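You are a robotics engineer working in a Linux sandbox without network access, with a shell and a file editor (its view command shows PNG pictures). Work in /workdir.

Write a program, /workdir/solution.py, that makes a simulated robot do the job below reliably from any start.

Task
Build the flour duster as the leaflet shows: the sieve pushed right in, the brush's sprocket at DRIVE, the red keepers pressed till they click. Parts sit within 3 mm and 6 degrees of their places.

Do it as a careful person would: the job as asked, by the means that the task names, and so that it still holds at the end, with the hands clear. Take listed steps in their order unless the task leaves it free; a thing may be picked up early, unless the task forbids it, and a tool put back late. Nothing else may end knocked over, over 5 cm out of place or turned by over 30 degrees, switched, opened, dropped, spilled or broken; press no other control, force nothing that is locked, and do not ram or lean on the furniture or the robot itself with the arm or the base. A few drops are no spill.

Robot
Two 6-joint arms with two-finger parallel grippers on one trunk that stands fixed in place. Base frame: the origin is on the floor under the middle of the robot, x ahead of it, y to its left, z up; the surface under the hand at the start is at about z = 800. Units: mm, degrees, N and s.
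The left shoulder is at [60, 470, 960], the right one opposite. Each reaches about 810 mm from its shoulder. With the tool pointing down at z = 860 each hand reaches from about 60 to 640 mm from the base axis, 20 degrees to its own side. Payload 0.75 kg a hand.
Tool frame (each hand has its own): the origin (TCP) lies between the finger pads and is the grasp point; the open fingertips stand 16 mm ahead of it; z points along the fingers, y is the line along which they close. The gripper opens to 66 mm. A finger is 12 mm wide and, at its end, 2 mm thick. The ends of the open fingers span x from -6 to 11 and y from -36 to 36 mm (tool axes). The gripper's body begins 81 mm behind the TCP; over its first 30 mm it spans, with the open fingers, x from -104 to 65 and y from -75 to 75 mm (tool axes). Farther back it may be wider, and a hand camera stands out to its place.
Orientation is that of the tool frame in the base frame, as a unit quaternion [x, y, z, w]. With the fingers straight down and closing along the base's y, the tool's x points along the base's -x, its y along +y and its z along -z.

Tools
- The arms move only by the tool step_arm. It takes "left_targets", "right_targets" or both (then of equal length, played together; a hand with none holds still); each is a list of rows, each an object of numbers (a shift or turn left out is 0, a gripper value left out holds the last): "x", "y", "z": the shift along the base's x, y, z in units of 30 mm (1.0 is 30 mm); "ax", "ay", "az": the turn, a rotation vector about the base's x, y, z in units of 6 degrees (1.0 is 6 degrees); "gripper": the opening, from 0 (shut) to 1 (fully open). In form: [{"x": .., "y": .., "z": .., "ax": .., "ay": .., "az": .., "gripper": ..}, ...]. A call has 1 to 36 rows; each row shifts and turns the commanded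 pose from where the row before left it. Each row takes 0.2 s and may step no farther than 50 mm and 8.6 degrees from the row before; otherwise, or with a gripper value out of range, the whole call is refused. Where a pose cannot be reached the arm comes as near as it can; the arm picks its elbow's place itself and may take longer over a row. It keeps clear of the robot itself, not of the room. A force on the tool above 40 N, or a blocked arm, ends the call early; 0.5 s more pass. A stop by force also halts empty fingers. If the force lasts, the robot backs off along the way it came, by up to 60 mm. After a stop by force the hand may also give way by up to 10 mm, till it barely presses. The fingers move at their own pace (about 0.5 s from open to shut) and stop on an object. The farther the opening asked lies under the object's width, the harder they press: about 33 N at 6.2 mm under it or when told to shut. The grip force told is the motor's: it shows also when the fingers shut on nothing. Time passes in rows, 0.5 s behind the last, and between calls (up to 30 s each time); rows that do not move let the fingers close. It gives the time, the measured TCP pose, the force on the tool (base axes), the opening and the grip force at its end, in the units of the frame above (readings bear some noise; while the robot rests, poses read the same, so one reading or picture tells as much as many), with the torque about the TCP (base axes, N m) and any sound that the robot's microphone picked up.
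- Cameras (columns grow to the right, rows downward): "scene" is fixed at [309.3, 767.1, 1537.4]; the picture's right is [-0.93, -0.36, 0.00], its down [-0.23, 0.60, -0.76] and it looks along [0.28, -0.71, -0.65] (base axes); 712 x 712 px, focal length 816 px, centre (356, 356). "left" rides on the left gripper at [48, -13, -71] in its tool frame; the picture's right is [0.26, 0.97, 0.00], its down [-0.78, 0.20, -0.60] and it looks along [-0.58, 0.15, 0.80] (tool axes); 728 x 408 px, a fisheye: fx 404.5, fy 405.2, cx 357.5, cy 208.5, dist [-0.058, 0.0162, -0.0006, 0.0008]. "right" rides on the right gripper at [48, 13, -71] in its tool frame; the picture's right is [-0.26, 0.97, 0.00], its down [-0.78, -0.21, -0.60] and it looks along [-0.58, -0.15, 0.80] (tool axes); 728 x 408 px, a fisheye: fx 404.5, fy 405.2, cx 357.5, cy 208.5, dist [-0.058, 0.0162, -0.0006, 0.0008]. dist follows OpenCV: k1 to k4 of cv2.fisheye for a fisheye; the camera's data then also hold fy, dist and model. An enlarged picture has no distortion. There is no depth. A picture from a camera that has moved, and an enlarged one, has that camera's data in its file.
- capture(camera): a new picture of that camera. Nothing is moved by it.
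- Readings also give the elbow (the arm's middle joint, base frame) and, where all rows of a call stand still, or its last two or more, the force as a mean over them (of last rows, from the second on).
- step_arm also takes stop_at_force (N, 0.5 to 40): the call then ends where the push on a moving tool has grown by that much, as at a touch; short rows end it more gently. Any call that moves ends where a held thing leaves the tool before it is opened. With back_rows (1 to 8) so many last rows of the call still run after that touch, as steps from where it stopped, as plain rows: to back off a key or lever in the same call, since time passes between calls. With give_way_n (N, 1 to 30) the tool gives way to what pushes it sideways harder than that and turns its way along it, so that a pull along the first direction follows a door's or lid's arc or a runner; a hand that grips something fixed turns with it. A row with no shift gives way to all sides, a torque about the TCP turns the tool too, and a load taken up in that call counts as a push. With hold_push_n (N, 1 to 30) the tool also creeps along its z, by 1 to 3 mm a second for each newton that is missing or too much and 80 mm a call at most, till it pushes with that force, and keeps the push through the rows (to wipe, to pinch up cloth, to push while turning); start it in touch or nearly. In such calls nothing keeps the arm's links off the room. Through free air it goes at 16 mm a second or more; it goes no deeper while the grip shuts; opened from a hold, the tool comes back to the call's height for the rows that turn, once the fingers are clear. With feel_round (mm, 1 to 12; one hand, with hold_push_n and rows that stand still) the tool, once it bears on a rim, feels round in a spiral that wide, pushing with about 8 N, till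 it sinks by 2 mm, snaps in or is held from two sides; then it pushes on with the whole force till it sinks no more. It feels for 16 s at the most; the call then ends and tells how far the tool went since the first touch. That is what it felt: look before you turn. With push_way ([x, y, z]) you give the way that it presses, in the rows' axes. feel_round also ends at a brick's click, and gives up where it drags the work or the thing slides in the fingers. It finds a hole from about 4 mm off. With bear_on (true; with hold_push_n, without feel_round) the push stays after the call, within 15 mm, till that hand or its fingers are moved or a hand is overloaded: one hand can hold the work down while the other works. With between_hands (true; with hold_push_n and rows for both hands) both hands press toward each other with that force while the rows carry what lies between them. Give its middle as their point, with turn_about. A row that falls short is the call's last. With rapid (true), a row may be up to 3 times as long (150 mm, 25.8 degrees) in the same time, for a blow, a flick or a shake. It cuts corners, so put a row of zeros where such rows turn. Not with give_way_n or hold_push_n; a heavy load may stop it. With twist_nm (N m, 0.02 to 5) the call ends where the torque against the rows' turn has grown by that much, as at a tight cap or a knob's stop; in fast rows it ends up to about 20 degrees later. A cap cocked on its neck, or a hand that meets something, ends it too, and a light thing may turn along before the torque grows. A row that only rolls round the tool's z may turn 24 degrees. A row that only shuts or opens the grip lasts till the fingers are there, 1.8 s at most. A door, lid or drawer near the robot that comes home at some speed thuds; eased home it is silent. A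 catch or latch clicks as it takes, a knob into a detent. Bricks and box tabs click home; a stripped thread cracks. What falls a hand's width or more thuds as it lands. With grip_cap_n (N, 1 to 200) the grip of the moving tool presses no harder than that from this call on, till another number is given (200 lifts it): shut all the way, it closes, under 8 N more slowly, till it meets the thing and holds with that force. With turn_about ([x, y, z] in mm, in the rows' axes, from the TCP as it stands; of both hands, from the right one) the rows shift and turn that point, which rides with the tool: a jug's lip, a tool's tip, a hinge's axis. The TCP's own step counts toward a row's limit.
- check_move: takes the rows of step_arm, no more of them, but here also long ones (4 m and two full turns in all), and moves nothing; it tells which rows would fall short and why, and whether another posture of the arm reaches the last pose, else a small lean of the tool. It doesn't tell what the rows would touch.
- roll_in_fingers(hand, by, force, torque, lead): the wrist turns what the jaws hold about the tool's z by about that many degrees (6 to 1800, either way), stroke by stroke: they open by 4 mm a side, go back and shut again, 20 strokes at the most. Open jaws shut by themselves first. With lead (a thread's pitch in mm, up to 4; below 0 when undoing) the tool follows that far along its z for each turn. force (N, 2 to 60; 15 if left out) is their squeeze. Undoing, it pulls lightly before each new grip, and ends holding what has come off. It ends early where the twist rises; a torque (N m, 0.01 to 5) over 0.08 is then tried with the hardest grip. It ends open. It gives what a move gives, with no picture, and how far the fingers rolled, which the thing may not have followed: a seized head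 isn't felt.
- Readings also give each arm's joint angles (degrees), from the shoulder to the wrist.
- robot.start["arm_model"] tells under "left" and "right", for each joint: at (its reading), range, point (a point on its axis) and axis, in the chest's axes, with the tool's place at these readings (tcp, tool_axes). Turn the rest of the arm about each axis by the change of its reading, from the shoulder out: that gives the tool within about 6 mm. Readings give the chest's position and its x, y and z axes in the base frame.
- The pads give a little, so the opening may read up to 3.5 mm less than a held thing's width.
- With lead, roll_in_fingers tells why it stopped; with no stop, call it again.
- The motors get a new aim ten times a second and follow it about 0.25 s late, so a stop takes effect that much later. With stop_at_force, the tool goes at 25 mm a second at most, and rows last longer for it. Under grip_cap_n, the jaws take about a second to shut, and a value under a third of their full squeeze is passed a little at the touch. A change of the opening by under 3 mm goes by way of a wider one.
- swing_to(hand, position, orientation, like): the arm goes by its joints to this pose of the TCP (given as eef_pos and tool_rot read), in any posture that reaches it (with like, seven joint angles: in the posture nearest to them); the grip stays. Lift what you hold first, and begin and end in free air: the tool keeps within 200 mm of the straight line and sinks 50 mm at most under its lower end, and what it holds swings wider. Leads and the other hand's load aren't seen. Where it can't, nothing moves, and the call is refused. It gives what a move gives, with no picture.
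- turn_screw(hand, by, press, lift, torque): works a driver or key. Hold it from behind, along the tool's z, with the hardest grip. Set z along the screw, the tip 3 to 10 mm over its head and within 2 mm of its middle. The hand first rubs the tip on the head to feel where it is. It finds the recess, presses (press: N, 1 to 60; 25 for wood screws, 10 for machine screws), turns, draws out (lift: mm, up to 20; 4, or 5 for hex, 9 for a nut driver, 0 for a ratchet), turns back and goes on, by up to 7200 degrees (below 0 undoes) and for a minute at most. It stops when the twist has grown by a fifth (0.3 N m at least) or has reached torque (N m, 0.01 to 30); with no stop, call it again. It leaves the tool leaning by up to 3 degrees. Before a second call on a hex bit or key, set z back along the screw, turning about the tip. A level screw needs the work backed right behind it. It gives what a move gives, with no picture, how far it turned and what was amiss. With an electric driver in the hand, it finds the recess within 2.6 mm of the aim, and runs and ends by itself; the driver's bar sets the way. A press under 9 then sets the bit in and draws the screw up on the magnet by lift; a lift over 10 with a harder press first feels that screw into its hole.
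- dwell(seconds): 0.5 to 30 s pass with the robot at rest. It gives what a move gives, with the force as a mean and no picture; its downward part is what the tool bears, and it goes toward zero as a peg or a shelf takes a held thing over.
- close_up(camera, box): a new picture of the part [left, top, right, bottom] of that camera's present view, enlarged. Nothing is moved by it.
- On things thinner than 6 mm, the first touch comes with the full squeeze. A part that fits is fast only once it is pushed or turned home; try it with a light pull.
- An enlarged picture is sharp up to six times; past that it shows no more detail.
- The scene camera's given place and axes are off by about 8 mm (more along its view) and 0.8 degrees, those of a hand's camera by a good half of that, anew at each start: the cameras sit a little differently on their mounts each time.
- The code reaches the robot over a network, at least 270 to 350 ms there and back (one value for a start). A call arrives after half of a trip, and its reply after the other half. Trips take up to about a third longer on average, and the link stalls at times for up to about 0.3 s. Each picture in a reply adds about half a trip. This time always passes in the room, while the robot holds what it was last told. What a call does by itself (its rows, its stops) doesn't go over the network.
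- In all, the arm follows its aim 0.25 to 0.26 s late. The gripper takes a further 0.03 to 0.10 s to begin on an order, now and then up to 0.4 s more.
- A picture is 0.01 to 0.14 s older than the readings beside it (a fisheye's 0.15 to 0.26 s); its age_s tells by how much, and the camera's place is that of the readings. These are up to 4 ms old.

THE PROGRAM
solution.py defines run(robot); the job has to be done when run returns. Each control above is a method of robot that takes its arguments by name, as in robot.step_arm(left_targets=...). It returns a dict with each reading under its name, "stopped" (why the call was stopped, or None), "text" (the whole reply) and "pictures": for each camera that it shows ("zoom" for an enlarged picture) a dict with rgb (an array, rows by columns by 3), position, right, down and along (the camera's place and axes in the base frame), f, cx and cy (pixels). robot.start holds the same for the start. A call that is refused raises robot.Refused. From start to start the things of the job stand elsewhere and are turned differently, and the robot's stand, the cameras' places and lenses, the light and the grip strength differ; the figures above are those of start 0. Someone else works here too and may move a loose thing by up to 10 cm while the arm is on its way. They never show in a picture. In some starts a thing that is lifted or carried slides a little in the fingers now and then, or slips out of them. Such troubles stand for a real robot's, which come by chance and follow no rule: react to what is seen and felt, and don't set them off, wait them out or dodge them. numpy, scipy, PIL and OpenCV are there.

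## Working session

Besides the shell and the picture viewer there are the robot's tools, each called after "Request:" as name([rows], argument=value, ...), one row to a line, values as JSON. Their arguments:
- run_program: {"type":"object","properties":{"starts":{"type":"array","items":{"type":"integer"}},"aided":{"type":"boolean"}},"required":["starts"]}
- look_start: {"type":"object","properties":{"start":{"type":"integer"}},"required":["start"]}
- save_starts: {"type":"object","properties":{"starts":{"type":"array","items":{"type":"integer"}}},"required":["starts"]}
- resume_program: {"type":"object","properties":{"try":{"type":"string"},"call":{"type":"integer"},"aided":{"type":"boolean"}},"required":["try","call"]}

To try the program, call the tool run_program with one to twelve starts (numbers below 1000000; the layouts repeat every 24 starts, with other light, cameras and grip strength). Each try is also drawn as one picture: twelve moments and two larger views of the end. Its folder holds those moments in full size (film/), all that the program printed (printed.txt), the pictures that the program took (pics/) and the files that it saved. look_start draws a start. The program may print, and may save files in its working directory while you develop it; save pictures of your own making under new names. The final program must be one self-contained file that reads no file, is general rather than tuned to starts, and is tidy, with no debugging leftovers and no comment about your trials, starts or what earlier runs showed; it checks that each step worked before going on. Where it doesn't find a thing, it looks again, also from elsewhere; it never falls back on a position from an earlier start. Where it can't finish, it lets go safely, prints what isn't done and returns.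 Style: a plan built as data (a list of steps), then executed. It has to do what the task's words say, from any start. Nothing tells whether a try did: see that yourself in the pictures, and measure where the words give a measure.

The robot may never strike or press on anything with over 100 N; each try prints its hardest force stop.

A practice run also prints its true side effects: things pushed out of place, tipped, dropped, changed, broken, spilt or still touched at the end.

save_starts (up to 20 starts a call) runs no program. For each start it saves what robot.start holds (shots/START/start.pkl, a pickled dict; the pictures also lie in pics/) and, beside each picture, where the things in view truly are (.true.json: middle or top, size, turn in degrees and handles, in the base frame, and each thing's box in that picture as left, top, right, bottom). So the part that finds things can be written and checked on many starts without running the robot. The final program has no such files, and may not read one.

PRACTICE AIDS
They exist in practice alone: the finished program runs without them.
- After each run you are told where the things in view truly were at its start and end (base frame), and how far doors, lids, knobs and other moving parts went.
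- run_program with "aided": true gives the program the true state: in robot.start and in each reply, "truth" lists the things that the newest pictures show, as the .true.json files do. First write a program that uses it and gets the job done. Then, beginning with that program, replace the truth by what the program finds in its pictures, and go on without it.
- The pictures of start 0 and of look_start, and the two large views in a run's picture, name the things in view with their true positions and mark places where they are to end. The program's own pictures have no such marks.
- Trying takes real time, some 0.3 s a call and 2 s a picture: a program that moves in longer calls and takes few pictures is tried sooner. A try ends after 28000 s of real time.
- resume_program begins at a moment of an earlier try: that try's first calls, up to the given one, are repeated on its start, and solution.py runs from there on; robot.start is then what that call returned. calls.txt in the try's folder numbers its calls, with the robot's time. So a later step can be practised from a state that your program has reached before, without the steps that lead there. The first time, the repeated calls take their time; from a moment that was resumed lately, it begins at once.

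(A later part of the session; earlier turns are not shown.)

```bash
cd /workdir; sed -n 1,300p src/f_skills.py
```

```text
from e_world import *
# ---------------------------------------------------------------- handling the parts

# seat: the part's pose in the trough. out: the way back out of it, in the trough's axes. The part is measured at
# hover, lined up at ready, has entered after the places of inside and is pushed on to home: these are offsets from
# the seat. slack: how well it must be lined up. spare: how much the fingers open to let go. watched: from how many
# sides the other hand's camera looks on; with none, the hand's own does.
Fitting = collections.namedtuple('Fitting', 'part seat out hover ready inside home slack spare watched')
Sighting = collections.namedtuple('Sighting', 'pose ray')
Move = collections.namedtuple('Move', 'arm grip goal')

WORK = (385.0, 50.0, -146.0)
OUTLINE = Solid([box(-120, 120, -60, 60, 0, 88)], step=10)
FOREGROUND = Solid([box(-90, 90, -165, 0, 0, 88)], step=10)


def fused(sightings):
    """The pose that agrees best with sightings from several sides, each trusted little along its ray."""
    base = sightings[0].pose
    weights = [np.eye(3) - 0.97 * np.outer(ray, ray) for _, ray in sightings]
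    place = np.linalg.solve(sum(weights), sum(weight @ T[:3, 3] for weight, (T, _) in zip(weights, sightings)))
    return pose(rot(np.mean([rotvec(T @ inverse(base)) for T, _ in sightings], 0)) @ base[:3, :3], place)


class Builder(World):
    def __init__(self, robot, fittings):
        super().__init__(robot)
        self.fittings, self.work, self.reserved = fittings, flat(*WORK[:2], TABLE, WORK[2]), []
        self.trough_doubted = False

    # ---- choosing grips and places

    def holder(self, thing):
        return next((arm for arm in self.arms if arm.load is thing), None)

    def assembly(self, fitting):
        """The trough and all that is in it by the time of a fitting, in the trough's frame."""
        earlier = itertools.takewhile(lambda other: other is not fitting, self.fittings)
        return [(TROUGH.solid, np.eye(4))] + [(other.part.solid, other.seat) for other in earlier]

    def enters(self, fitting, twin, grip, margin=0.5):
        """Whether the hand has room to put a part in with this grip, and to let go."""
        end = shift(z=max(fitting.home[2], 0)) @ fitting.seat @ twin @ grip.pose
        return clearance(hand_at(end, grip.width + 2.5), self.assembly(fitting), 0.5) >= margin

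    def has_room(self, thing, T, grip, margin):
        """Whether the open hand has room round a thing that lies at T."""
        hand, itself = hand_at(T @ grip.pose, grip.opening), [] if self.holder(thing) else [(thing.part.solid, T)]
        return (corners_of(hand)[:, 2].min() > TABLE + 0.5
                and clearance(hand, itself + [(BOARD, S) for S in self.boards] + self.fence, 0.5) >= 0.5
                and clearance(hand, [other.solid for other in self.loose(thing)], margin) >= margin)

    def moves(self, thing, goals, costs, margin, grips=None):
        """Moves that take a thing to one of these poses, the easiest first."""
        holder, ranked, grips = self.holder(thing), [], grips or thing.part.grips
        if holder:
            grips = [Grip(inverse(holder.hold), holder.width + 1.5, min(holder.width + 10, WIDE), 0)]
        poses = np.array([grip.pose for grip in grips])
        for arm in [holder] if holder else self.arms:
            taking = np.zeros(1) if holder else arm.strain(thing.pose @ poses) + [grip.cost for grip in grips]
            usable = (index for index in np.argsort(taking) if taking[index] < np.inf
                      and (holder or self.has_room(thing, thing.pose, grips[index], margin)))
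            for index in itertools.islice(usable, 60):
                total = taking[index] + arm.strain(goals @ poses[index]) + costs
                ranked += [(total[row], Move(arm, grips[index], row)) for row in np.argsort(total)[:400] if total[row] < np.inf]
        return [move for _, move in sorted(ranked, key=first)]

    def askew(self, thing):
        """Grips that meet a small part at an angle; it turns between the pads."""
        return [Grip(pose(R, apply(grip.pose, PAD) - R @ apply(grip.pose, PAD)) @ grip.pose, grip.width, grip.opening + 4, grip.cost)
                for R in (rot(thing.pose[2, :3] * angle) for angle in (-24, -12, 12, 24))
                for grip in thing.part.grips if thing.part in (BEARING, KEEPER)]

    def within_reach(self, thing):
        return bool(self.moves(thing, thing.pose[None], np.zeros(1), 5))

    def move_in(self, thing, fitting):
        """A move that fits the thing straight away, if there is one. Its goal is the twin to be used."""
        twins = thing.part.twins
        seats = np.array([shift(z=8) @ self.trough.pose @ shift(*fitting.ready) @ fitting.seat @ twin for twin in twins])
        return next((move._replace(goal=twins[move.goal]) for move in self.moves(thing, seats, np.zeros(len(seats)), 2)
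                     if self.enters(fitting, twins[move.goal], move.grip)), None)

    def onward(self, part, places, fitting):
        """How much trouble it will be to fit a part from each of these poses."""
        trouble = np.full(len(places), np.inf)
        upright = np.array([grip.pose for grip in part.grips if grip.pose[2, 2] < -0.6 and grip.cost < 5][::3])
        final = [(grip, twin) for grip in part.grips if grip.pose[2, 2] < -0.6 for twin in part.twins]
        for arm in self.arms:
            strains = arm.strain(np.array([self.work @ fitting.seat @ twin @ grip.pose for grip, twin in final]))
            ranked = sorted(zip(strains + [grip.cost for grip, _ in final], final), key=first)
            good = list(itertools.islice(((cost, grip.pose) for cost, (grip, twin) in ranked
                                          if cost < np.inf and self.enters(fitting, twin, grip)), 5))
            if good:
                far = np.linalg.norm(places[:, :2, 3] - arm.shoulder[:2], axis=1) / 100
                direct = (arm.strain(places[:, None] @ np.array([T for _, T in good])) + [cost for cost, _ in good]).min(1)
                trouble = np.min([trouble, direct, 16 + far + arm.strain(places[:, None] @ upright).min(1), 45 + 3 * far], 0)
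        return trouble

    def move_aside(self, thing, fitting):
        """A move that sets the thing down out of the way, where it is easier to fit from; with no fitting, just as it is held."""
        part, others, holder = thing.part, self.obstacles(thing) + self.reserved + self.fence, self.holder(thing)
        probe = Solid([box(-20, 20, -20, 20, 0, 20)], step=10)
        spots = [np.array([x, y, TABLE]) for x in range(265, 640, 35) for y in range(-420, 520, 35)
                 if clearance([(probe, shift(x, y, TABLE))], others, 25) >= 25]
        rests = part.rests if thing.pose[2, 2] < 0.6 else part.rests[:1]
        rotations = turns(rests, 15, 180 if len(part.twins) > len(rests) else 360)
        if fitting is None:
            rotations = turns([thing.pose[:3, :3]], 30)
        lying = [pose(R, (*-(R @ part.solid.middle)[:2], -(part.solid.corners @ R[2]).min())) for R in rotations]
        places = np.array([shift(*spot) @ T for spot in spots for T in lying])
        places = places[self.inset(part.solid.corners @ places[:, :3, :3].swapaxes(1, 2) + places[:, None, :3, 3]).min(1) > 30]
        costs = np.linalg.norm(places[:, :3, 3] - thing.pose[:3, 3], axis=1) / 150 + 3 * (np.abs(places[:, 2, 1]) > 0.9)
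        if fitting:
            costs += self.onward(part, places, fitting)
        if holder:
            raised = np.minimum(sunk(places @ inverse(holder.hold)), 8)
            places[:, 2, 3], costs = places[:, 2, 3] + raised, costs + 3 * raised
        free = {}
        for margin, grips in ((5, None), (5, self.askew(thing)), (0.5, part.grips + self.askew(thing))):
            for move in self.moves(thing, places, costs, margin, grips):
                if move.goal not in free:
                    free[move.goal] = clearance([(part.solid, places[move.goal])], others, 28) >= 28
                if free[move.goal] and self.has_room(thing, places[move.goal], move.grip, 8):
                    return move._replace(goal=places[move.goal])
        if fitting and holder:
            return self.move_aside(thing, None)
        raise Setback('no hand can take the %s' % thing.name)

    # ---- taking and setting down

    def take(self, thing, arm, grip):
        """Has a last look at a thing from just before the fingers, and grips it."""
        self.travel(arm, thing.pose @ grip.pose @ shift(z=-38), grip.opening)
        part = thing.part
        picture = self.picture(arm, around(thing.middle, part.solid.radius + 10), thing)
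        T, edges = free_fit(part.solid, picture, thing.pose, (2.5, 3, 4, 4) if part.solid.radius < 50 else (3, 3, 1.5, 1.5), 3)
        if rating(part, picture, T, edges) < 1.1 and edges < 0.45 or gap(part.tidy(T) @ grip.pose, thing.pose @ grip.pose)[0] > 9:
            raise Setback('the %s is not where it was' % thing.name)
        self.put(thing, part.tidy(T))
        self.close_on(thing, arm, grip)

    def close_on(self, thing, arm, grip):
        """Goes in with the open fingers, unless they land on something, and shuts them."""
        target = thing.pose @ grip.pose
        before = target @ shift(z=-20)
        for _ in range(3):
            if grip.opening - grip.width < 8:
                arm.home_in(before, target[:3, 2], target[:3, :3], (3, 0.7, 6))
            else:
                arm.go(before)
                arm.reach(before, 2)
            arm.go(target, pace=7, pressing=True)
            if arm.miss(target) @ target[:3, 2] < 9:
                break
        else:
            arm.go(before @ shift(z=-15))
            raise Setback('the fingers do not get round the %s' % thing.name)
        arm.push = np.zeros(6)
        arm.reach(target @ shift(z=0.5), 1.3, 2)
        miss = inverse(arm.tcp) @ target
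        miss[1, 3] = 0
        arm.jaws(0)
        axes = np.vstack([grip.pose[:3, :3], -grip.pose[:3, :3]])
        square = axes[axes[:, 1].argmax()] if thing.part in (BEARING, KEEPER) else Y
        if not -4.5 < arm.width - grip.width < 2.5 + angle_between(square, Y) / 4:
            self.release(arm, grip.opening)
            raise Setback('the fingers missed the %s' % thing.name)
        turned = pose(rot(np.degrees(np.cross(square, Y)) * (arm.width < grip.width + 0.5)))
        arm.hold = miss @ shift(*PAD) @ turned @ shift(*-PAD) @ inverse(grip.pose)
        arm.load, arm.gripped, arm.setbacks = thing, arm.width, 0

    def lift(self, arm):
        arm.go(shift(z=22) @ arm.tcp)

    def release(self, arm, opening, back=35):
        """Opens the fingers and draws them back."""
        if arm.load:
            self.put(arm.load, arm.tcp @ arm.hold)
        arm.load = None
        arm.jaws(opening)
        arm.go(arm.tcp @ shift(z=-back))

    def measure_hold(self, arm, picture=None, doubt=(1.5, 0.6, 1.5, 1.5, 4, 1.5)):
        """Measures how the thing lies in the fingers: it may have slid, or swung round the line between the pads.
        Gives whether it could be made out."""
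        thing, pads = arm.load, arm.tcp @ shift(*PAD)
        if arm.emptied:
            raise Setback('the %s has slipped out of the fingers' % thing.name)
        thing.pose = arm.tcp @ arm.hold
        picture = picture or self.picture(arm, around(thing.middle, thing.part.solid.radius + 15), thing)
        T, edges = close_fit(thing.part.solid, picture, thing.pose, doubt, pads)
        for angles in ((-15, 0, 15), (-60, -45, -30, 30, 45, 60)):
            other, match = best_of(fit(thing.part.solid, picture, pads @ turn(Y, angle) @ inverse(pads) @ thing.pose,
                                       np.maximum(doubt, (5, 1, 5, 3, 7, 3)), pads, 48) for angle in angles)
            if match > edges + 0.05 + 0.002 * gap(T, other)[1]:
                T, edges = other, match
            if edges > 0.38:
                break
        if edges > 0.25:
            thing.pose = thing.part.tidy(T)
            arm.hold = inverse(arm.tcp) @ thing.pose
        return edges > 0.25

    def set_down(self, arm, place):
        thing = arm.load
        self.travel(arm, shift(z=18) @ place @ inverse(arm.hold))
        if arm.setbacks < 4:
            self.measure_hold(arm)
        target = place @ inverse(arm.hold)
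        if sunk(target) > 4 or arm.strain(shift(z=sunk(target)) @ target) == np.inf:
            raise Setback('the %s has shifted in the fingers' % thing.name)
        target = shift(z=sunk(target)) @ target
        arm.reach(shift(z=10) @ target, 3)
        arm.go(shift(z=-0.5) @ target, pace=4, pressing=True)
        if arm.miss(target)[2] < -2.5:
            arm.go(shift(z=arm.miss(target)[2]) @ arm.tcp, pace=4, pressing=True)
        arm.relax()
        self.release(arm, arm.width + 12)

    def put_aside(self, thing, fitting):
        arm, grip, place = self.move_aside(thing, fitting)
        if not arm.load:
            self.take(thing, arm, grip)
            self.lift(arm)
            if gap(arm.hold, inverse(grip.pose))[1] > 8:
                thing.pose = arm.tcp @ arm.hold
                place = self.move_aside(thing, fitting).goal
        self.set_down(arm, place)

    # ---- bringing the trough within reach

    def haul_path(self, goals):
        """Trough poses from where it stands to one of these (x, y, heading), clear of the boards and of most parts."""
        start = np.array([*self.trough.pose[:2, 3], heading(self.trough.pose[:, 0])])
        obstacles = [(apply(T, solid.skin[::len(solid.skin) // 70 + 1])[:, :2], solid is BOARD)
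                     for solid, T in self.obstacles(self.trough) if all(T is not thing.pose or thing.seat is None for thing in self.things)]
        chance, best = np.random.default_rng(0), (np.inf,)
        for trial in range(500):
            goal = np.array(goals[trial % len(goals)], float)
            goal[2] = start[2] + wrap(goal[2] - start[2])
            via = start + (goal - start) * np.r_[[chance.uniform(0.3, 1)] * 2, chance.uniform(0, 1)]
            via += chance.normal(size=3) * (15, 30, 25) * chance.uniform(0, 1) * min(norm(goal - start) / 150, 1)
            length = sum(np.hypot(norm(leg[:2]), 2.2 * leg[2]) for leg in (via - start, goal - via))
            legs = [np.linspace(a, b, int(np.hypot(norm((b - a)[:2]), 2.2 * (b - a)[2]) / 12) + 2)[1:] for a, b in ((start, via), (via, goal))]
            path = np.vstack(legs)
            c, s = np.cos(np.radians(path[:, 2:])), np.sin(np.radians(path[:, 2:]))
            reach = 120 * np.abs(c[:, 0]) + 60 * np.abs(s[:, 0])
            cost = length / 100 + norm(goal[:2] - goals[0][:2]) / 12
            cost += np.maximum(reach - 10 - self.inset(path), 0).max() + np.maximum(self.inset(path) + reach - 540, 0).mean()
            for points, board in obstacles:
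                dx, dy = points[:, 0] - path[:, :1], points[:, 1] - path[:, 1:2]
                apart = np.maximum(np.abs(dx * c + dy * s) - 120, np.abs(dy * c - dx * s) - 60).min(1)
                cost += (np.maximum(16 - apart, 0) ** 2).sum() / 100 if board else 2.0 * (apart.min() < 14)
            best = min(best, (cost, trial, path))
        return [flat(x, y, TABLE, yaw) for x, y, yaw in best[2]]

    def stroke(self, path):
        """The grip that takes the trough farthest along a path, as a move whose goal is that much of the path."""
        poses, ranked = np.array([self.trough.pose] + path), []
        for arm in self.arms:
            strains = arm.strain(poses[:, None] @ np.array([grip.pose for grip in TROUGH.grips]))
            for grip, strain in zip(TROUGH.grips, strains.T):
                steps = int(np.cumprod(strain < np.inf).sum()) - 1
                steps = min(steps, 7 if grip.cost > 2 else 14 if grip.cost else steps)
                if steps > 0:
                    ranked.append((strain[0] + strain[:steps + 1].mean() + 2 * grip.cost - 0.7 * steps, Move(arm, grip, path[:steps])))
        for _, move in sorted(ranked, key=first):
            if self.has_room(self.trough, self.trough.pose, move.grip, 1):
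                return move
        raise Setback('no hand can take the trough')

    def in_way(self, thing):
        """Whether a part lies in the trough's way, or would be shut off from the hands by it."""
        if clearance([thing.solid], self.reserved, 12) < 12:
            return True
        if thing.part not in (BEARING, KEEPER):
            return False
        now = self.trough.pose
        self.put(self.trough, self.work)
        shut_off = not self.within_reach(thing)
        self.put(self.trough, now)
        return shut_off and self.within_reach(thing)

    def bring_trough(self):
        """Slides the trough to where both hands reach it, after clearing its way and the room before its front."""
        middle = np.array(WORK) + X * max(128 - self.inset(np.array(WORK)), 0)
        goals = [middle + (dx, dy, 0) for dx in (0, -10, 15) for dy in (0, -30, -15, 15, 30)]
        for _ in range(16):
            path = self.haul_path(goals)
            self.work, goals = path[-1], [np.r_[path[-1][:2, 3], WORK[2]]]
            arrived = gap(self.trough.pose, self.work)[0] < 12 and gap(self.trough.pose, self.work)[1] < 5
            self.reserved = [(OUTLINE, T) for T in path[::-2]] + [(FOREGROUND, self.work)]
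            held = [arm.load for arm in self.arms if arm.load]
            in_way = [thing for thing in self.loose(self.trough) if thing.seat is None and self.in_way(thing)]
            if held or in_way:
                thing = (held or sorted(in_way, key=lambda thing: thing.pose[0, 3]))[0]
                if not held:
                    self.examine(thing)
                if held or self.in_way(thing):
```

```bash
cd /workdir; sed -n 300,580p src/f_skills.py; cat src/g_main.py
```

```text
                if held or self.in_way(thing):
                    self.put_aside(thing, next(fitting for fitting in self.fittings if fitting.part is thing.part))
            elif arrived:
                self.work = self.trough.pose
                return
            else:
                arm, grip, stretch = self.stroke(path)
                self.take(self.trough, arm, grip)
                try:
                    arm.follow([T @ grip.pose for T in stretch], pressing=True)
                    for _ in range(2):
                        if max(gap(arm.tcp, stretch[-1] @ grip.pose)) > 4:
                            arm.go(stretch[-1] @ grip.pose, pressing=True)
                    arm.relax()
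                finally:
                    self.release(arm, grip.opening)
                self.examine(self.trough)
        raise Setback('the trough does not come')

    # ---- fitting

    def view_of_trough(self, camera, thing, fitting, shoves=(0,)):
        """A picture of a thing at the trough, in which the trough is measured and then counts as hiding it.
        shoves: how far the trough may have been pushed back."""
        mouth = self.trough.pose @ shift(fitting.seat[0, 3], 0, 70)
        points = np.vstack([around(mouth[:3, 3], thing.part.solid.radius + 30), corners_of([thing.solid])])
        picture = self.picture(camera, points, thing, self.trough)
        hiders = picture.hiders
        picture.hiders = hiders + [thing.solid]
        T, edges = best_of(close_fit(TROUGH.solid, picture, levelled(self.trough.pose) @ shift(y=shove),
                                     (2.5, 2.5, 1, 0.25, 0.25, 1.5 if shove else 0.7), mouth) for shove in shoves)
        if edges < 0.25:
            self.trough_doubted = True
            raise Setback('the trough is not where it was')
        self.put(self.trough, T)
        picture.hiders = hiders + [self.trough.solid]
        return picture

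    def tool_at(self, arm, fitting, twin, offset):
        return self.trough.pose @ shift(*offset) @ fitting.seat @ twin @ inverse(arm.hold)

    def watch(self, arms, thing, distance, rays=()):
        """Takes a hand's camera to where it sees most of a thing at the trough, from another side than these rays."""
        mouth = apply(self.trough.pose, (0, 0, 60))
        place = thing.middle if thing.part.solid.radius < 50 else (thing.middle + mouth) / 2
        ranked = []
        for rank, (arm, T) in enumerate(itertools.islice(self.viewpoints(self.trough, arms, place, distance, 75), 40)):
            eye, hiders = apply(T @ arm.fix, arm.lens.camera[:3, 3]), hand_at(T, WIDE)[:2]
            hiders += self.other(arm).solids()[:3] if self.other(arm).load else []
            cost = rank / 8 + sum(12 * max(unit(place - eye) @ self.trough.pose[:3, :3] @ ray, 0) ** 4 for ray in rays)
            for weight, (solid, S), others in ((14, thing.solid, [self.trough.solid]), (5, self.trough.solid, [])):
                points = apply(S, solid.points[solid.edges_seen(apply(inverse(S), eye), 100)])
                seen = arm.lens.shows(arm.lens.project(apply(inverse(T @ arm.fix), points)), 10)
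                for hider, H in hiders + others:
                    seen &= ~hider.hides(apply(inverse(H), points), apply(inverse(H), eye), 1)
                cost -= weight * seen.mean()
            ranked.append((cost, arm, T))
        if not ranked:
            raise Setback('no hand finds a place to look from')
        _, arm, T = min(ranked, key=first)
        self.travel(arm, T, WIDE, beside_other=bool(self.other(arm).load))
        return arm

    def sighting(self, thing, camera):
        """The thing's pose and the direction in which it is seen, in the trough's frame."""
        return Sighting(inverse(self.trough.pose) @ thing.pose, unit(thing.middle - camera.eye) @ self.trough.pose[:3, :3])

    def line_up(self, arm, fitting, twin):
        """Holds a part before its place and measures both in the same pictures. Gives the camera."""
        thing, camera = arm.load, arm
        doubt = (2.5, 2.5, 2.5, 1.5, 4, 1.5) if fitting.watched else (1.5, 0.6, 1.5, 1.5, 4, 1.5)
        for _ in range(3):
            hover, sightings = self.tool_at(arm, fitting, twin, fitting.hover), []
            self.travel(arm, hover)
            thing.pose = arm.tcp @ arm.hold
            for _ in range(max(fitting.watched, 1)):
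                if fitting.watched:
                    camera = self.watch([self.other(arm)], thing, 290, [ray for _, ray in sightings])
                if not self.measure_hold(arm, self.view_of_trough(camera, thing, fitting), doubt):
                    raise Setback('the %s cannot be made out in the fingers' % thing.name)
                sightings.append(self.sighting(thing, camera))
            arm.hold = inverse(arm.tcp) @ thing.part.tidy(self.trough.pose @ fused(sightings))
            if (not self.enters(fitting, twin, Grip(inverse(arm.hold), arm.width + 1.3, 0, 0), -1.5 * bool(fitting.watched))
                    or arm.strain(self.tool_at(arm, fitting, twin, fitting.ready)) == np.inf):
                raise Setback('the %s has shifted in the fingers' % thing.name)
            if max(gap(hover, self.tool_at(arm, fitting, twin, fitting.hover))) < 14:
                return camera
        raise Setback('the %s does not lie still in the fingers' % thing.name)

    def enter(self, arm, fitting, twin, camera):
        """Puts the part's tip into its place; if it bears on the rim, it feels its way in."""
        thing, way = arm.load, -self.trough.pose[:3, :3] @ fitting.out
        ready = self.tool_at(arm, fitting, twin, fitting.ready)

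        def lag():
            return arm.miss(self.tool_at(arm, fitting, twin, fitting.inside[-1])) @ way

        arm.home_in(ready, way, fitting.slack)
        try:
            start = shift(*way * (arm.miss(ready) @ way)) @ arm.tcp
            path = [shift(*self.trough.pose[:3, :3] @ np.subtract(at, fitting.ready)) @ start for at in fitting.inside]
            arm.go(*path, pace=5, pressing=True)
            if thing.part is SIEVE:
                thing.pose = arm.tcp @ arm.hold
                self.view_of_trough(camera, thing, fitting, (0, 8, 16, 24, 32))
            elif 5 < lag() < 10:
                arm.go(path[-1], pace=5, pressing=True)
            if lag() > 6 and thing.part in (BEARING, KEEPER):
                arm.feel_in(way)
            if lag() > 6:
                raise Setback('the %s does not go in' % thing.name)
        except Setback:
            arm.relax()
            arm.go(shift(*way * (arm.miss(ready) @ way - 15)) @ arm.tcp, pace=6)
            raise

    def press_home(self, arm, fitting, twin):
        """Pushes on, harder each time, till the part is home or clicks, and lets go."""
        thing, way = arm.load, -self.trough.pose[:3, :3] @ fitting.out
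        home, seated = (self.tool_at(arm, fitting, twin, at) for at in (fitting.home, (0, 0, 0)))
        home = shift(*way * (arm.miss(home) @ way)) @ arm.tcp
        with contextlib.suppress(Setback):
            for _ in range({KEEPER: 5, LID: 2}.get(thing.part, 3)):
                arm.go(home, pace=5, pressing=True)
                if self.clicked() if thing.part is KEEPER else min(arm.miss(seated) @ way, arm.miss(home) @ way) < 1.8:
                    break
            arm.relax(keep=thing.part is KEEPER)
        thing.seat = fitting.seat @ twin
        self.release(arm, arm.width + fitting.spare, 50)
        self.put(self.trough, self.trough.pose)
        if thing.part is KEEPER:
            thing.latched, self.link.heard = self.clicked(), []

    def clicked(self):
        return self.link.heard[-1:] in (['snap'], ['click'])

    def listen(self):
        """After a pop no keeper counts as clicked in any more."""
        for thing in self.things:
            thing.latched &= 'pop' not in self.link.heard
        self.link.heard = []

    def inspect(self, thing, fitting, camera):
        """Measures a fitted part. Gives a sighting, if it is there."""
        picture = self.view_of_trough(camera, thing, fitting, (0, 8, 16) if thing.part is SIEVE else (0,))
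        solid, seated = thing.solid
        about = pose(self.trough.pose[:3, :3], thing.middle)
        doubt = np.r_[1.5 + 2.5 * np.abs(fitting.out), 3.5, 1.5, 1.5]
        T, edges = best_of(close_fit(solid, picture, shift(*about[:3, :3] @ fitting.out * short) @ seated, doubt, about)
                           for short in (0, 4, 9, 16))
        thing.pose = thing.part.tidy(T)
        return [self.sighting(thing, camera)] if edges > 0.28 else []

    def insert(self, fitting):
        """Takes a part, if need be by way of the table, and puts it in. Gives the camera that sees it there."""
        spare = [thing for thing in self.things if thing.part is fitting.part and thing.seat is None]
        self.survey(spare)
        thing = max(spare, key=lambda thing: thing.pose[1, 3] + 1000 * bool(self.holder(thing)))
        self.listen()
        for _ in range(5):
            holder = self.holder(thing)
            if not holder:
                self.examine(thing)
            move = None if holder and holder.setbacks > 1 else self.move_in(thing, fitting)
            if move:
                arm, grip, twin = move
                if not holder:
                    self.take(thing, arm, grip)
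                    self.lift(arm)
                camera = self.line_up(arm, fitting, twin)
                self.enter(arm, fitting, twin, camera)
                self.press_home(arm, fitting, twin)
                return camera
            self.put_aside(thing, fitting)
        raise Setback('the %s cannot be brought into a good grip' % thing.name)

    def press_again(self, thing, fitting):
        """Grips a fitted part anew and presses it home; a keeper is eased out first, so that it clicks again."""
        twin = inverse(fitting.seat) @ thing.seat
        for arm, grip, _ in self.moves(thing, np.array([self.trough.pose @ thing.seat]), np.zeros(1), 0.5):
            if self.enters(fitting, twin, grip):
                self.listen()
                self.take(thing, arm, grip)
                if thing.part is KEEPER:
                    arm.go(shift(z=5) @ arm.tcp, pace=5)
                self.press_home(arm, fitting, twin)
                return
        raise Setback('no hand can press the %s home' % thing.name)

    def occupant(self, fitting):
        return next((thing for thing in self.things if thing.seat is not None and gap(thing.seat, fitting.seat)[0] < 1), None)

    def fit(self, fitting):
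        """Puts a part in, unless it is there already, and makes sure that it sits."""
        if self.trough_doubted:
            self.examine(self.trough)
            self.trough_doubted = False
        distance, angle = gap(self.trough.pose, self.work)
        if distance > 35 or angle > 12:
            self.bring_trough()
        camera = None if self.occupant(fitting) else self.insert(fitting)
        thing = self.occupant(fitting)
        for _ in range(3):
            short, aside = self.verdict(thing, fitting, camera)
            self.listen()
            if aside > 2.5 or short > 1.8 and thing.part in (BRUSH, LID):
                break
            if short < 1.8 and (thing.latched or thing.part is not KEEPER):
                thing.pose = self.trough.pose @ thing.seat
                return
            self.press_again(thing, fitting)
            camera = None
        thing.seat = None
        raise Setback('the %s does not sit in its place' % thing.name)

    def verdict(self, thing, fitting, camera):
        """A fitted part's misfit; a bad one is borne out by a look from another side."""
        sightings, rays, short, aside = [], [], 0, np.inf
        while len(sightings) <= max(fitting.watched, 1) and len(rays) < 4 and (short > 1.8 or aside > 2.5):
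            camera = camera or self.watch(self.arms, thing, 150 + 1.2 * thing.part.solid.radius, rays)
            sightings += self.inspect(thing, fitting, camera)
            rays, camera = rays + [self.sighting(thing, camera).ray], None
            if len(sightings) >= max(fitting.watched, 1):
                short, aside = self.misfit(thing, fitting, fused(sightings))
        return short, aside

    def secure(self, keepers, lid):
        """If a keeper has popped out since it clicked: the lid off, the keepers in again, the lid on."""
        self.listen()
        if not all(self.occupant(fitting) and self.occupant(fitting).latched for fitting in keepers):
            cover = next(thing for thing in self.things if thing.part is lid.part)
            if cover.seat is not None or self.holder(cover) or gap(cover.pose, self.trough.pose @ lid.seat)[0] < 40:
                cover.seat = None
                if not self.holder(cover):
                    self.examine(cover)
                self.put_aside(cover, lid)
            for fitting in keepers:
                self.fit(fitting)
        if not self.occupant(lid):
            self.fit(lid)
            self.listen()
        if not all(self.occupant(fitting).latched for fitting in keepers):
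            raise Setback('a keeper has popped out')

    def misfit(self, thing, fitting, T):
        """How far a part at T in the trough stands short of its seat, and how far it is off otherwise."""
        solid, thing.pose = thing.part.solid, self.trough.pose @ T
        miss = apply(T, solid.middle) - apply(thing.seat, solid.middle)
        askew = angle_between(T[:3, 0], thing.seat[:3, 0]) if thing.part.round else gap(T, thing.seat)[1]
        return miss @ fitting.out, max(norm(np.cross(miss, fitting.out)), askew / 1.6)

    def recover(self):
        """After a setback: notes what is still in the fingers, and takes empty hands out of touch."""
        for arm in self.arms:
            with contextlib.suppress(Setback):
                arm.send([{'x': 0.0}])
                if arm.load and arm.emptied:
                    arm.load.pose, arm.load, self.trough_doubted = None, None, True
                elif arm.load:
                    arm.load.pose, arm.setbacks = arm.tcp @ arm.hold, arm.setbacks + 1

    def give_up(self):
        """Sets down what the hands hold and takes them away."""
        for _ in range(3):
            try:
                for arm in self.arms:
                    if arm.load:
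                        self.put_aside(arm.load, None)
                return self.stand_clear()
            except Setback:
                self.recover()

    def stand_clear(self):
        for arm in self.arms:
            self.park(arm)
from f_skills import *
# ---------------------------------------------------------------- the plan

SIEVE_IN = Fitting(SIEVE, shift(0, -23.7, 29.5), -Y, (0, -92, 10), (0, -75, 6), [(0, -71, -1.5), (0, -42, -1.5)],
                   (0, 3, -0.5), 1.3, 10, 1)
BEARINGS_IN = [Fitting(BEARING, shift(x, 0, 42.3), Z, (-x / 4, 0, 100), Z * 50, [Z * 32], Z * -4, 0.45, 6, 0)
               for x in (-94, 94)]
BRUSH_IN = Fitting(BRUSH, shift(0, 0, 56.3), Z, Z * 62, Z * 50, [Z * 36], Z * 32, 0.6, 4, 2)
KEEPERS_IN = [Fitting(KEEPER, shift(x, 0, 60.5), Z, (-x / 4, 0, 82), Z * 32, [Z * 14], Z * -5, 0.45, 6, 0)
              for x in (-94, 94)]
LID_ON = Fitting(LID, shift(0, 0, 80), Z, Z * 30, Z * 15, [Z * 1], Z * -1, 0.6, 12, 2)
FITTINGS = [SIEVE_IN, *BEARINGS_IN, BRUSH_IN, *KEEPERS_IN, LID_ON]

PLAN = [
    ('align the left camera', lambda job: job.align_camera(job.left)),
    ('align the right camera', lambda job: job.align_camera(job.right)),
    ('measure the arms', lambda job: job.measure_arms()),
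    ('find the parts', lambda job: job.find_parts()),
    ('bring the trough within reach', lambda job: job.bring_trough()),
    ('push the sieve in', lambda job: job.fit(SIEVE_IN)),
    ('seat the bearing opposite DRIVE', lambda job: job.fit(BEARINGS_IN[0])),
    ('seat the bearing at DRIVE', lambda job: job.fit(BEARINGS_IN[1])),
    ('lay the brush in', lambda job: job.fit(BRUSH_IN)),
    ('click in the keeper opposite DRIVE', lambda job: job.fit(KEEPERS_IN[0])),
    ('click in the keeper at DRIVE', lambda job: job.fit(KEEPERS_IN[1])),
    ('check that the sieve is still right in', lambda job: job.fit(SIEVE_IN)),
    ('put the lid on', lambda job: job.secure(KEEPERS_IN, LID_ON)),
    ('take the hands away', lambda job: job.stand_clear()),
]


def carry_out(job, name, step, tries=6):
    for _ in range(tries):
        try:
            step(job)
            return True
        except Setback as setback:
            print('%s: %s' % (name, setback))
            job.recover()
    return False


def run(robot):
    job = Builder(robot, FITTINGS)
    for done, (name, step) in enumerate(PLAN):
        if not carry_out(job, name, step):
            job.give_up()
            print('Not done: ' + ', '.join(name for name, _ in PLAN[done:]))
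            return
    print('The flour duster is built.')
```

```bash
cd /workdir; cat dev/hooks.py; cat dev/off.py dev/why.py dev/stub.sh dev/ed.py; cat solution.py
```

```text
"""dev harness: logging, checkpoints, resume. solution.py = `from hooks import run` + settings"""
import os
os.environ['OMP_NUM_THREADS']=os.environ['OPENBLAS_NUM_THREADS']='1'
import sys,pickle,time,traceback,shutil,io,glob,builtins
if not os.path.exists('src'): shutil.copytree('/workdir/src','src',ignore=shutil.ignore_patterns('__pycache__'))
sys.path.insert(0,os.path.abspath('src'))
import g_main,f_skills,e_world,d_arm,c_vision,b_models
from g_main import *
cv2.setNumThreads(1)
np.set_printoptions(precision=1,suppress=True,linewidth=200)
LOG=open('trace.txt','w',buffering=1);S=type('S',(),{})();S.n=0;S.t=0;S.truth=[];S.pic=0;S.last=None
def say(*a): print('[%d %.0fs]'%(S.n,S.t),*a,file=LOG)
NAMES={id(v):k for k,v in vars(b_models).items() if isinstance(v,(Part,Solid))}
NAMES.update({id(v.solid):k+'.solid' for k,v in vars(b_models).items() if isinstance(v,Part)})
class Robot:
    def __init__(s,r): s.r=r;s.start=r.start;s.Refused=r.Refused;s.f=open('moves.pkl','wb')
    def __getattr__(s,name):
        def call(**k):
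            r=getattr(s.r,name)(**k);S.n+=1;S.t=r.get('time_s',S.t)
            if 'pictures' in r and r.get('truth') is not None and r['pictures']: S.truth=r['truth']
            if r.get('stopped'): say('STOPPED',r['stopped'])
            if r.get('heard'): say('SOUND',r['heard'])
            for q in r:
                if 'reach' in q: say('OUT OF REACH',r[q])
            pickle.dump((S.n,name,k,{a:b for a,b in r.items() if a!='pictures'}),s.f);s.f.flush()
            return r
        return call
def vec(T): return np.r_[T[:3,3],rotvec(T)]
def where(T): return '(%.1f %.1f %.1f y%.1f t%.1f)'%(*(T[:3,3]-(0,0,800)),heading(T[:,0]),angle_between(T[:3,2],Z))
TN={'trough':'trough','sieve':'drawer','bearing':'shaft bearing','keeper':'keeper','brush':'roller','lid':'duster lid'}
OFF={'trough':(0,0,44),'brush':(5,0,0),'sieve':(0,0,7),'lid':(0,0,16)}
def err(name,part,T):
    c=apply(T,OFF.get(name,part.solid.middle));ts=[t for t in S.truth if t['name'].endswith(TN[name])]
    if not ts: return ''
    t=min(ts,key=lambda t:norm(t['centre']-c));per=360/len(part.twins)
    return 'err %s y%.0f tilt %s'%(c-t['centre'],(heading(T[:,0])-t['yaw']+per/2)%per-per/2,t.get('tilt'))
def shot(picture,items,tag):
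    S.pic+=1;os.makedirs('fits',exist_ok=True);im=picture.rgb[:,:,::-1].copy()
    for solid,T in items:
        for a in outline(solid,picture,T,500)[1]: cv2.circle(im,tuple(np.round((a-.5)*8).astype(int)),7,(255,255,0),-1,cv2.LINE_AA,3)
    name='fits/%03d_%s'%(S.n,tag);cv2.imwrite(name+'.jpg',im,[1,88])
    pickle.dump(dict(rgb=cv2.imencode('.png',picture.rgb)[1],camera=picture.camera,focal=picture.focal,centre=picture.centre,fisheye=picture.fisheye,covered=cv2.imencode('.png',picture.covered)[1],
        hiders=[(NAMES.get(id(s)) or 'FINGERS[%d]'%FINGERS.index(s),T) for s,T in picture.hiders],items=[(NAMES[id(s)],T) for s,T in items]),open(name+'.pkl','wb'))
def wrap_(cls,name,after=None,before=None):
    if not hasattr(cls,name): return
    f=getattr(cls,name)
    def g(*a,**k):
        if before: before(*a,**k)
        t=time.process_time();r=f(*a,**k)
        if after: S.dt=time.process_time()-t;after(r,*a,**k)
        return r
    setattr(cls,name,g)
def keep(r,*a,**k): S.last=r
wrap_(World,'picture',keep)
def seen(tag):
    def f(r,job,thing,cam,*a,**k):
        say(tag,thing.name,cam.name,'%.2f'%r[0],where(r[1]),err(thing.name,thing.part,r[1]),'%.1fs'%S.dt);shot(S.last,[(thing.part.solid,r[1])],tag+'_'+thing.name)
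    return f
wrap_(World,'spot',seen('spot'));wrap_(Builder,'refine',seen('refine'))
wrap_(World,'calibrate',lambda r,job,s:say('calib %.2f'%r,job.left.offsets,job.right.offsets,where(job.trough.pose),'%.1fs'%S.dt))
wrap_(World,'align_camera',lambda r,job,arm:say('fix',arm.name,vec(arm.fix)))
def hb(job,arm,*a,**k): S.hold=arm.hold
def ha(r,job,arm,*a,**k):
    say('hold',arm.load.name,r,'%.2f'%S.best,'w%.1f'%arm.width,'moved',np.r_[apply(arm.hold@inverse(S.hold),PAD)-PAD,rotvec(arm.hold@inverse(S.hold))],err(arm.load.name,arm.load.part,arm.load.pose));shot(S.last,[arm.load.solid],'hold_'+arm.load.name)
wrap_(Builder,'measure_hold',ha,hb)
def cf(r,*a,**k): S.best=r[1]
wrap_(f_skills,'close_fit',cf)
wrap_(Builder,'inspect',None)
_bo=f_skills.best_of
def bo(x):
    S.best=0;x=list(x);r=_bo(x);S.best=max(S.best,r[1]);return r
def bo(x):
    old=getattr(S,'best',0);r=_bo(x);S.best=r[1] if sys._getframe(1).f_code.co_name!='measure_hold' else max(old,r[1]);return r
f_skills.best_of=bo
def lb(job,*a,**k): S.tr=job.trough.pose
def la(r,job,cam,thing,*a,**k):
    at=pose(job.trough.pose[:3,:3],thing.middle)
    say('trough by',cam.name,'%.2f'%S.best,'moved',vec(inverse(at)@job.trough.pose@inverse(S.tr)@at),where(job.trough.pose),err('trough',TROUGH,job.trough.pose))
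    h=r.hiders;r.hiders=h[:-1]+[thing.solid];shot(r,[job.trough.solid],'lineup');r.hiders=h
wrap_(Builder,'view_of_trough',la,lb)
def ia(r,job,thing,f,cam):
    say('INSPECT',thing.name,cam.name,'%.2f'%S.best,vec(inverse(job.trough.pose@thing.seat)@thing.pose),err(thing.name,thing.part,thing.pose));shot(S.last,[thing.solid],'inspect')
wrap_(Builder,'inspect',ia)
wrap_(Builder,'misfit',lambda r,job,t,f,T:say('  MISFIT',np.array(r),vec(inverse(t.seat)@T)))
wrap_(Builder,'enter',None,lambda job,arm,*a:say('  fused',err(arm.load.name,arm.load.part,arm.tcp@arm.hold),'trough',err('trough',TROUGH,job.trough.pose)))
wrap_(Builder,'sighting',lambda r,*a:say('  ray',r.ray.round(2).tolist()))
def sb(arm,*a,**k): S.n0=S.n
wrap_(Arm,'reach',lambda r,arm,T,*a,**k:S.n>S.n0 and say('  reach',S.n-S.n0,arm.miss(T)@T[:3,:3],a),sb)
wrap_(Arm,'home_in',lambda r,arm,T,*a,**k:say('  home_in',S.n-S.n0,arm.miss(T),rotvec(T@inverse(arm.tcp))),sb)
wrap_(Arm,'feel_in',lambda r,arm,*a,**k:say('  FEEL',[l for l in arm.reply['text'].split('\n') if not l.startswith(('left','right','chest','time'))]))
def fa(r,arm,path,*a,**k):
    if k.get('pressing'): say('  push lag',path[-1][:3,3]-arm.tcp[:3,3],'F',arm.reply[arm.name+'_contact_force'],'w',arm.width)
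wrap_(Arm,'follow',fa)
def tk(job,thing,arm,g): say('take',thing.name,arm.name,'w%.0f'%g.width,'pad',apply(g.pose,PAD),'tilt %.0f'%angle_between((thing.pose@g.pose)[:3,2],-Z),'q',arm.backward(thing.pose@g.pose).round())
wrap_(Builder,'take',lambda r,job,thing,arm,g:say('  took w',arm.width),tk)
wrap_(Builder,'set_down',None,lambda job,arm,T:say('set_down',arm.load.name,where(T),'q',arm.backward(T@inverse(arm.hold)).round()))
wrap_(Builder,'move_aside',lambda r,*a:say('move_aside %.1fs'%S.dt))
wrap_(Builder,'stroke',lambda r,job,path:say('stroke',len(r.goal),'of',len(path),'to',where(r.goal[-1]),'goal',where(path[-1])))
wrap_(Builder,'line_up',None,lambda job,arm,f,tw:say('insert',arm.load.name,'q',arm.backward(job.trough.pose@f.seat@tw@inverse(arm.hold)).round()))
class Pk(pickle.Pickler):
    def persistent_id(s,o):
        if isinstance(o,Robot): return 'robot'
        if o is FITTINGS: return 'FITTINGS'
        if isinstance(o,Fitting): return 'FITTINGS[%d]'%[id(f) for f in FITTINGS].index(id(o))
        if isinstance(o,Picture): return ('lens',o.camera,dict(rgb=np.zeros((*o.size[::-1],3),np.uint8)[:0].tolist(),size=o.size,f=o.focal[0],fy=o.focal[1],cx=o.centre[0],cy=o.centre[1],dist=o.fisheye,model='fisheye' if o.fisheye is not None else None))
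        return NAMES.get(id(o)) if isinstance(o,(Part,Solid)) else None
class Un(pickle.Unpickler):
    def persistent_load(s,k):
        if k=='robot': return S.robot
        if k[0]=='lens': return Picture({**k[2],'rgb':np.zeros((*k[2]['size'][::-1],3),np.uint8)},k[1])
        return eval(k)
def checkpoint(job,i): Pk(open('ck_%d.pkl'%i,'wb')).dump((job,S.n));say('== step',i,PLAN[i][0] if i<len(PLAN) else 'end')
def printed(*a):
    say('PRINT',*a)
    if not S.quiet: builtins.print(*a)
g_main.print=f_skills.print=e_world.print=printed
def main(robot,resume=None,upto=99,extra=None,quiet=False,begin=None,tries=4):
    S.robot=robot=Robot(robot);i0=0;S.quiet=quiet
    try:
        if resume:
            d,i0=resume;job,S.n=Un(open('/workdir/runs/%s/ck_%d.pkl'%(d,i0),'rb')).load()
        else: job=Builder(robot,FITTINGS)
        if begin: begin(job)
        for i,(name,step) in list(enumerate(PLAN))[i0:upto]:
            checkpoint(job,i)
            if not carry_out(job,name,step,tries):
                printed('Not done:',name)
                if hasattr(job,'give_up'): job.give_up()
                break
        else: checkpoint(job,i+1) if upto>i0 else 0
        if extra: extra(job)
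    except Exception:
        say(traceback.format_exc());print(traceback.format_exc()[-500:])
    say('cpu %.0f'%time.process_time())
"""offline: load a checkpoint with the current src"""
import os,sys,tempfile
d=tempfile.mkdtemp();os.chdir(d);sys.path.insert(0,'/workdir/dev')
from hooks import *
import hooks
def ck(run,i):
    S.robot=None;job,_=Un(open('/workdir/runs/%s/ck_%d.pkl'%(run,i),'rb')).load();return job
from off import *
def why(job,thing,top=14):
    print(thing.name,where(thing.pose),'up',thing.pose[2,:3].round(2).tolist())
    out=[]
    for arm in job.arms:
        for g in thing.part.grips:
            T=thing.pose@g.pose;s=arm.strain(T)
            if s<np.inf:
                hand=hand_at(T,g.opening)
                out.append((float(s)+g.cost,arm.name,g.width,apply(g.pose,PAD).round(),round(angle_between(T[:3,2],-Z)),'low %.1f self %.1f board %.1f fence %.1f'%(corners_of(hand)[:,2].min()-800,clearance(hand,[thing.solid],5),clearance(hand,[(BOARD,S) for S in job.boards],5),clearance(hand,job.fence,5)),[(o.name,round(c,1)) for o in job.loose(thing) for c in [clearance(hand,[o.solid],6)] if c<6],arm.backward(T).round()))
    print(len(out),'reachable')
    for o in sorted(out,key=first)[:top]: print('%.1f'%o[0],*o[1:])
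if __name__=='__main__':
    job=ck(sys.argv[1],int(sys.argv[2]))
    print([where(b) for b in job.boards],job.fence[0][1][:3,3],where(job.trough.pose))
    for t in job.things: print(t.name,where(t.pose),t.seat is not None)
    for t in job.things:
        if t.name==sys.argv[3] and t.seat is None: why(job,t)
#!/bin/bash
# usage: stub.sh 'args to hooks.main'
cat > /workdir/solution.py <<EOT
import sys
sys.path.insert(0,'/workdir/dev')
import hooks
def run(robot): hooks.main(robot,$1)
EOT
def sub(f,a,b,n=1):
    f='/workdir/'+f;s=open(f).read();assert a in s,(f,a);open(f,'w').write(s.replace(a,b,n))
def between(f,a,b,new):
    f='/workdir/'+f;s=open(f).read();i=s.index(a);j=s.index(b,i) if b else len(s);open(f,'w').write(s[:i]+new+s[j:])
import sys
sys.path.insert(0,'/workdir/dev')
import hooks
def run(robot): hooks.main(robot,quiet=True)
```

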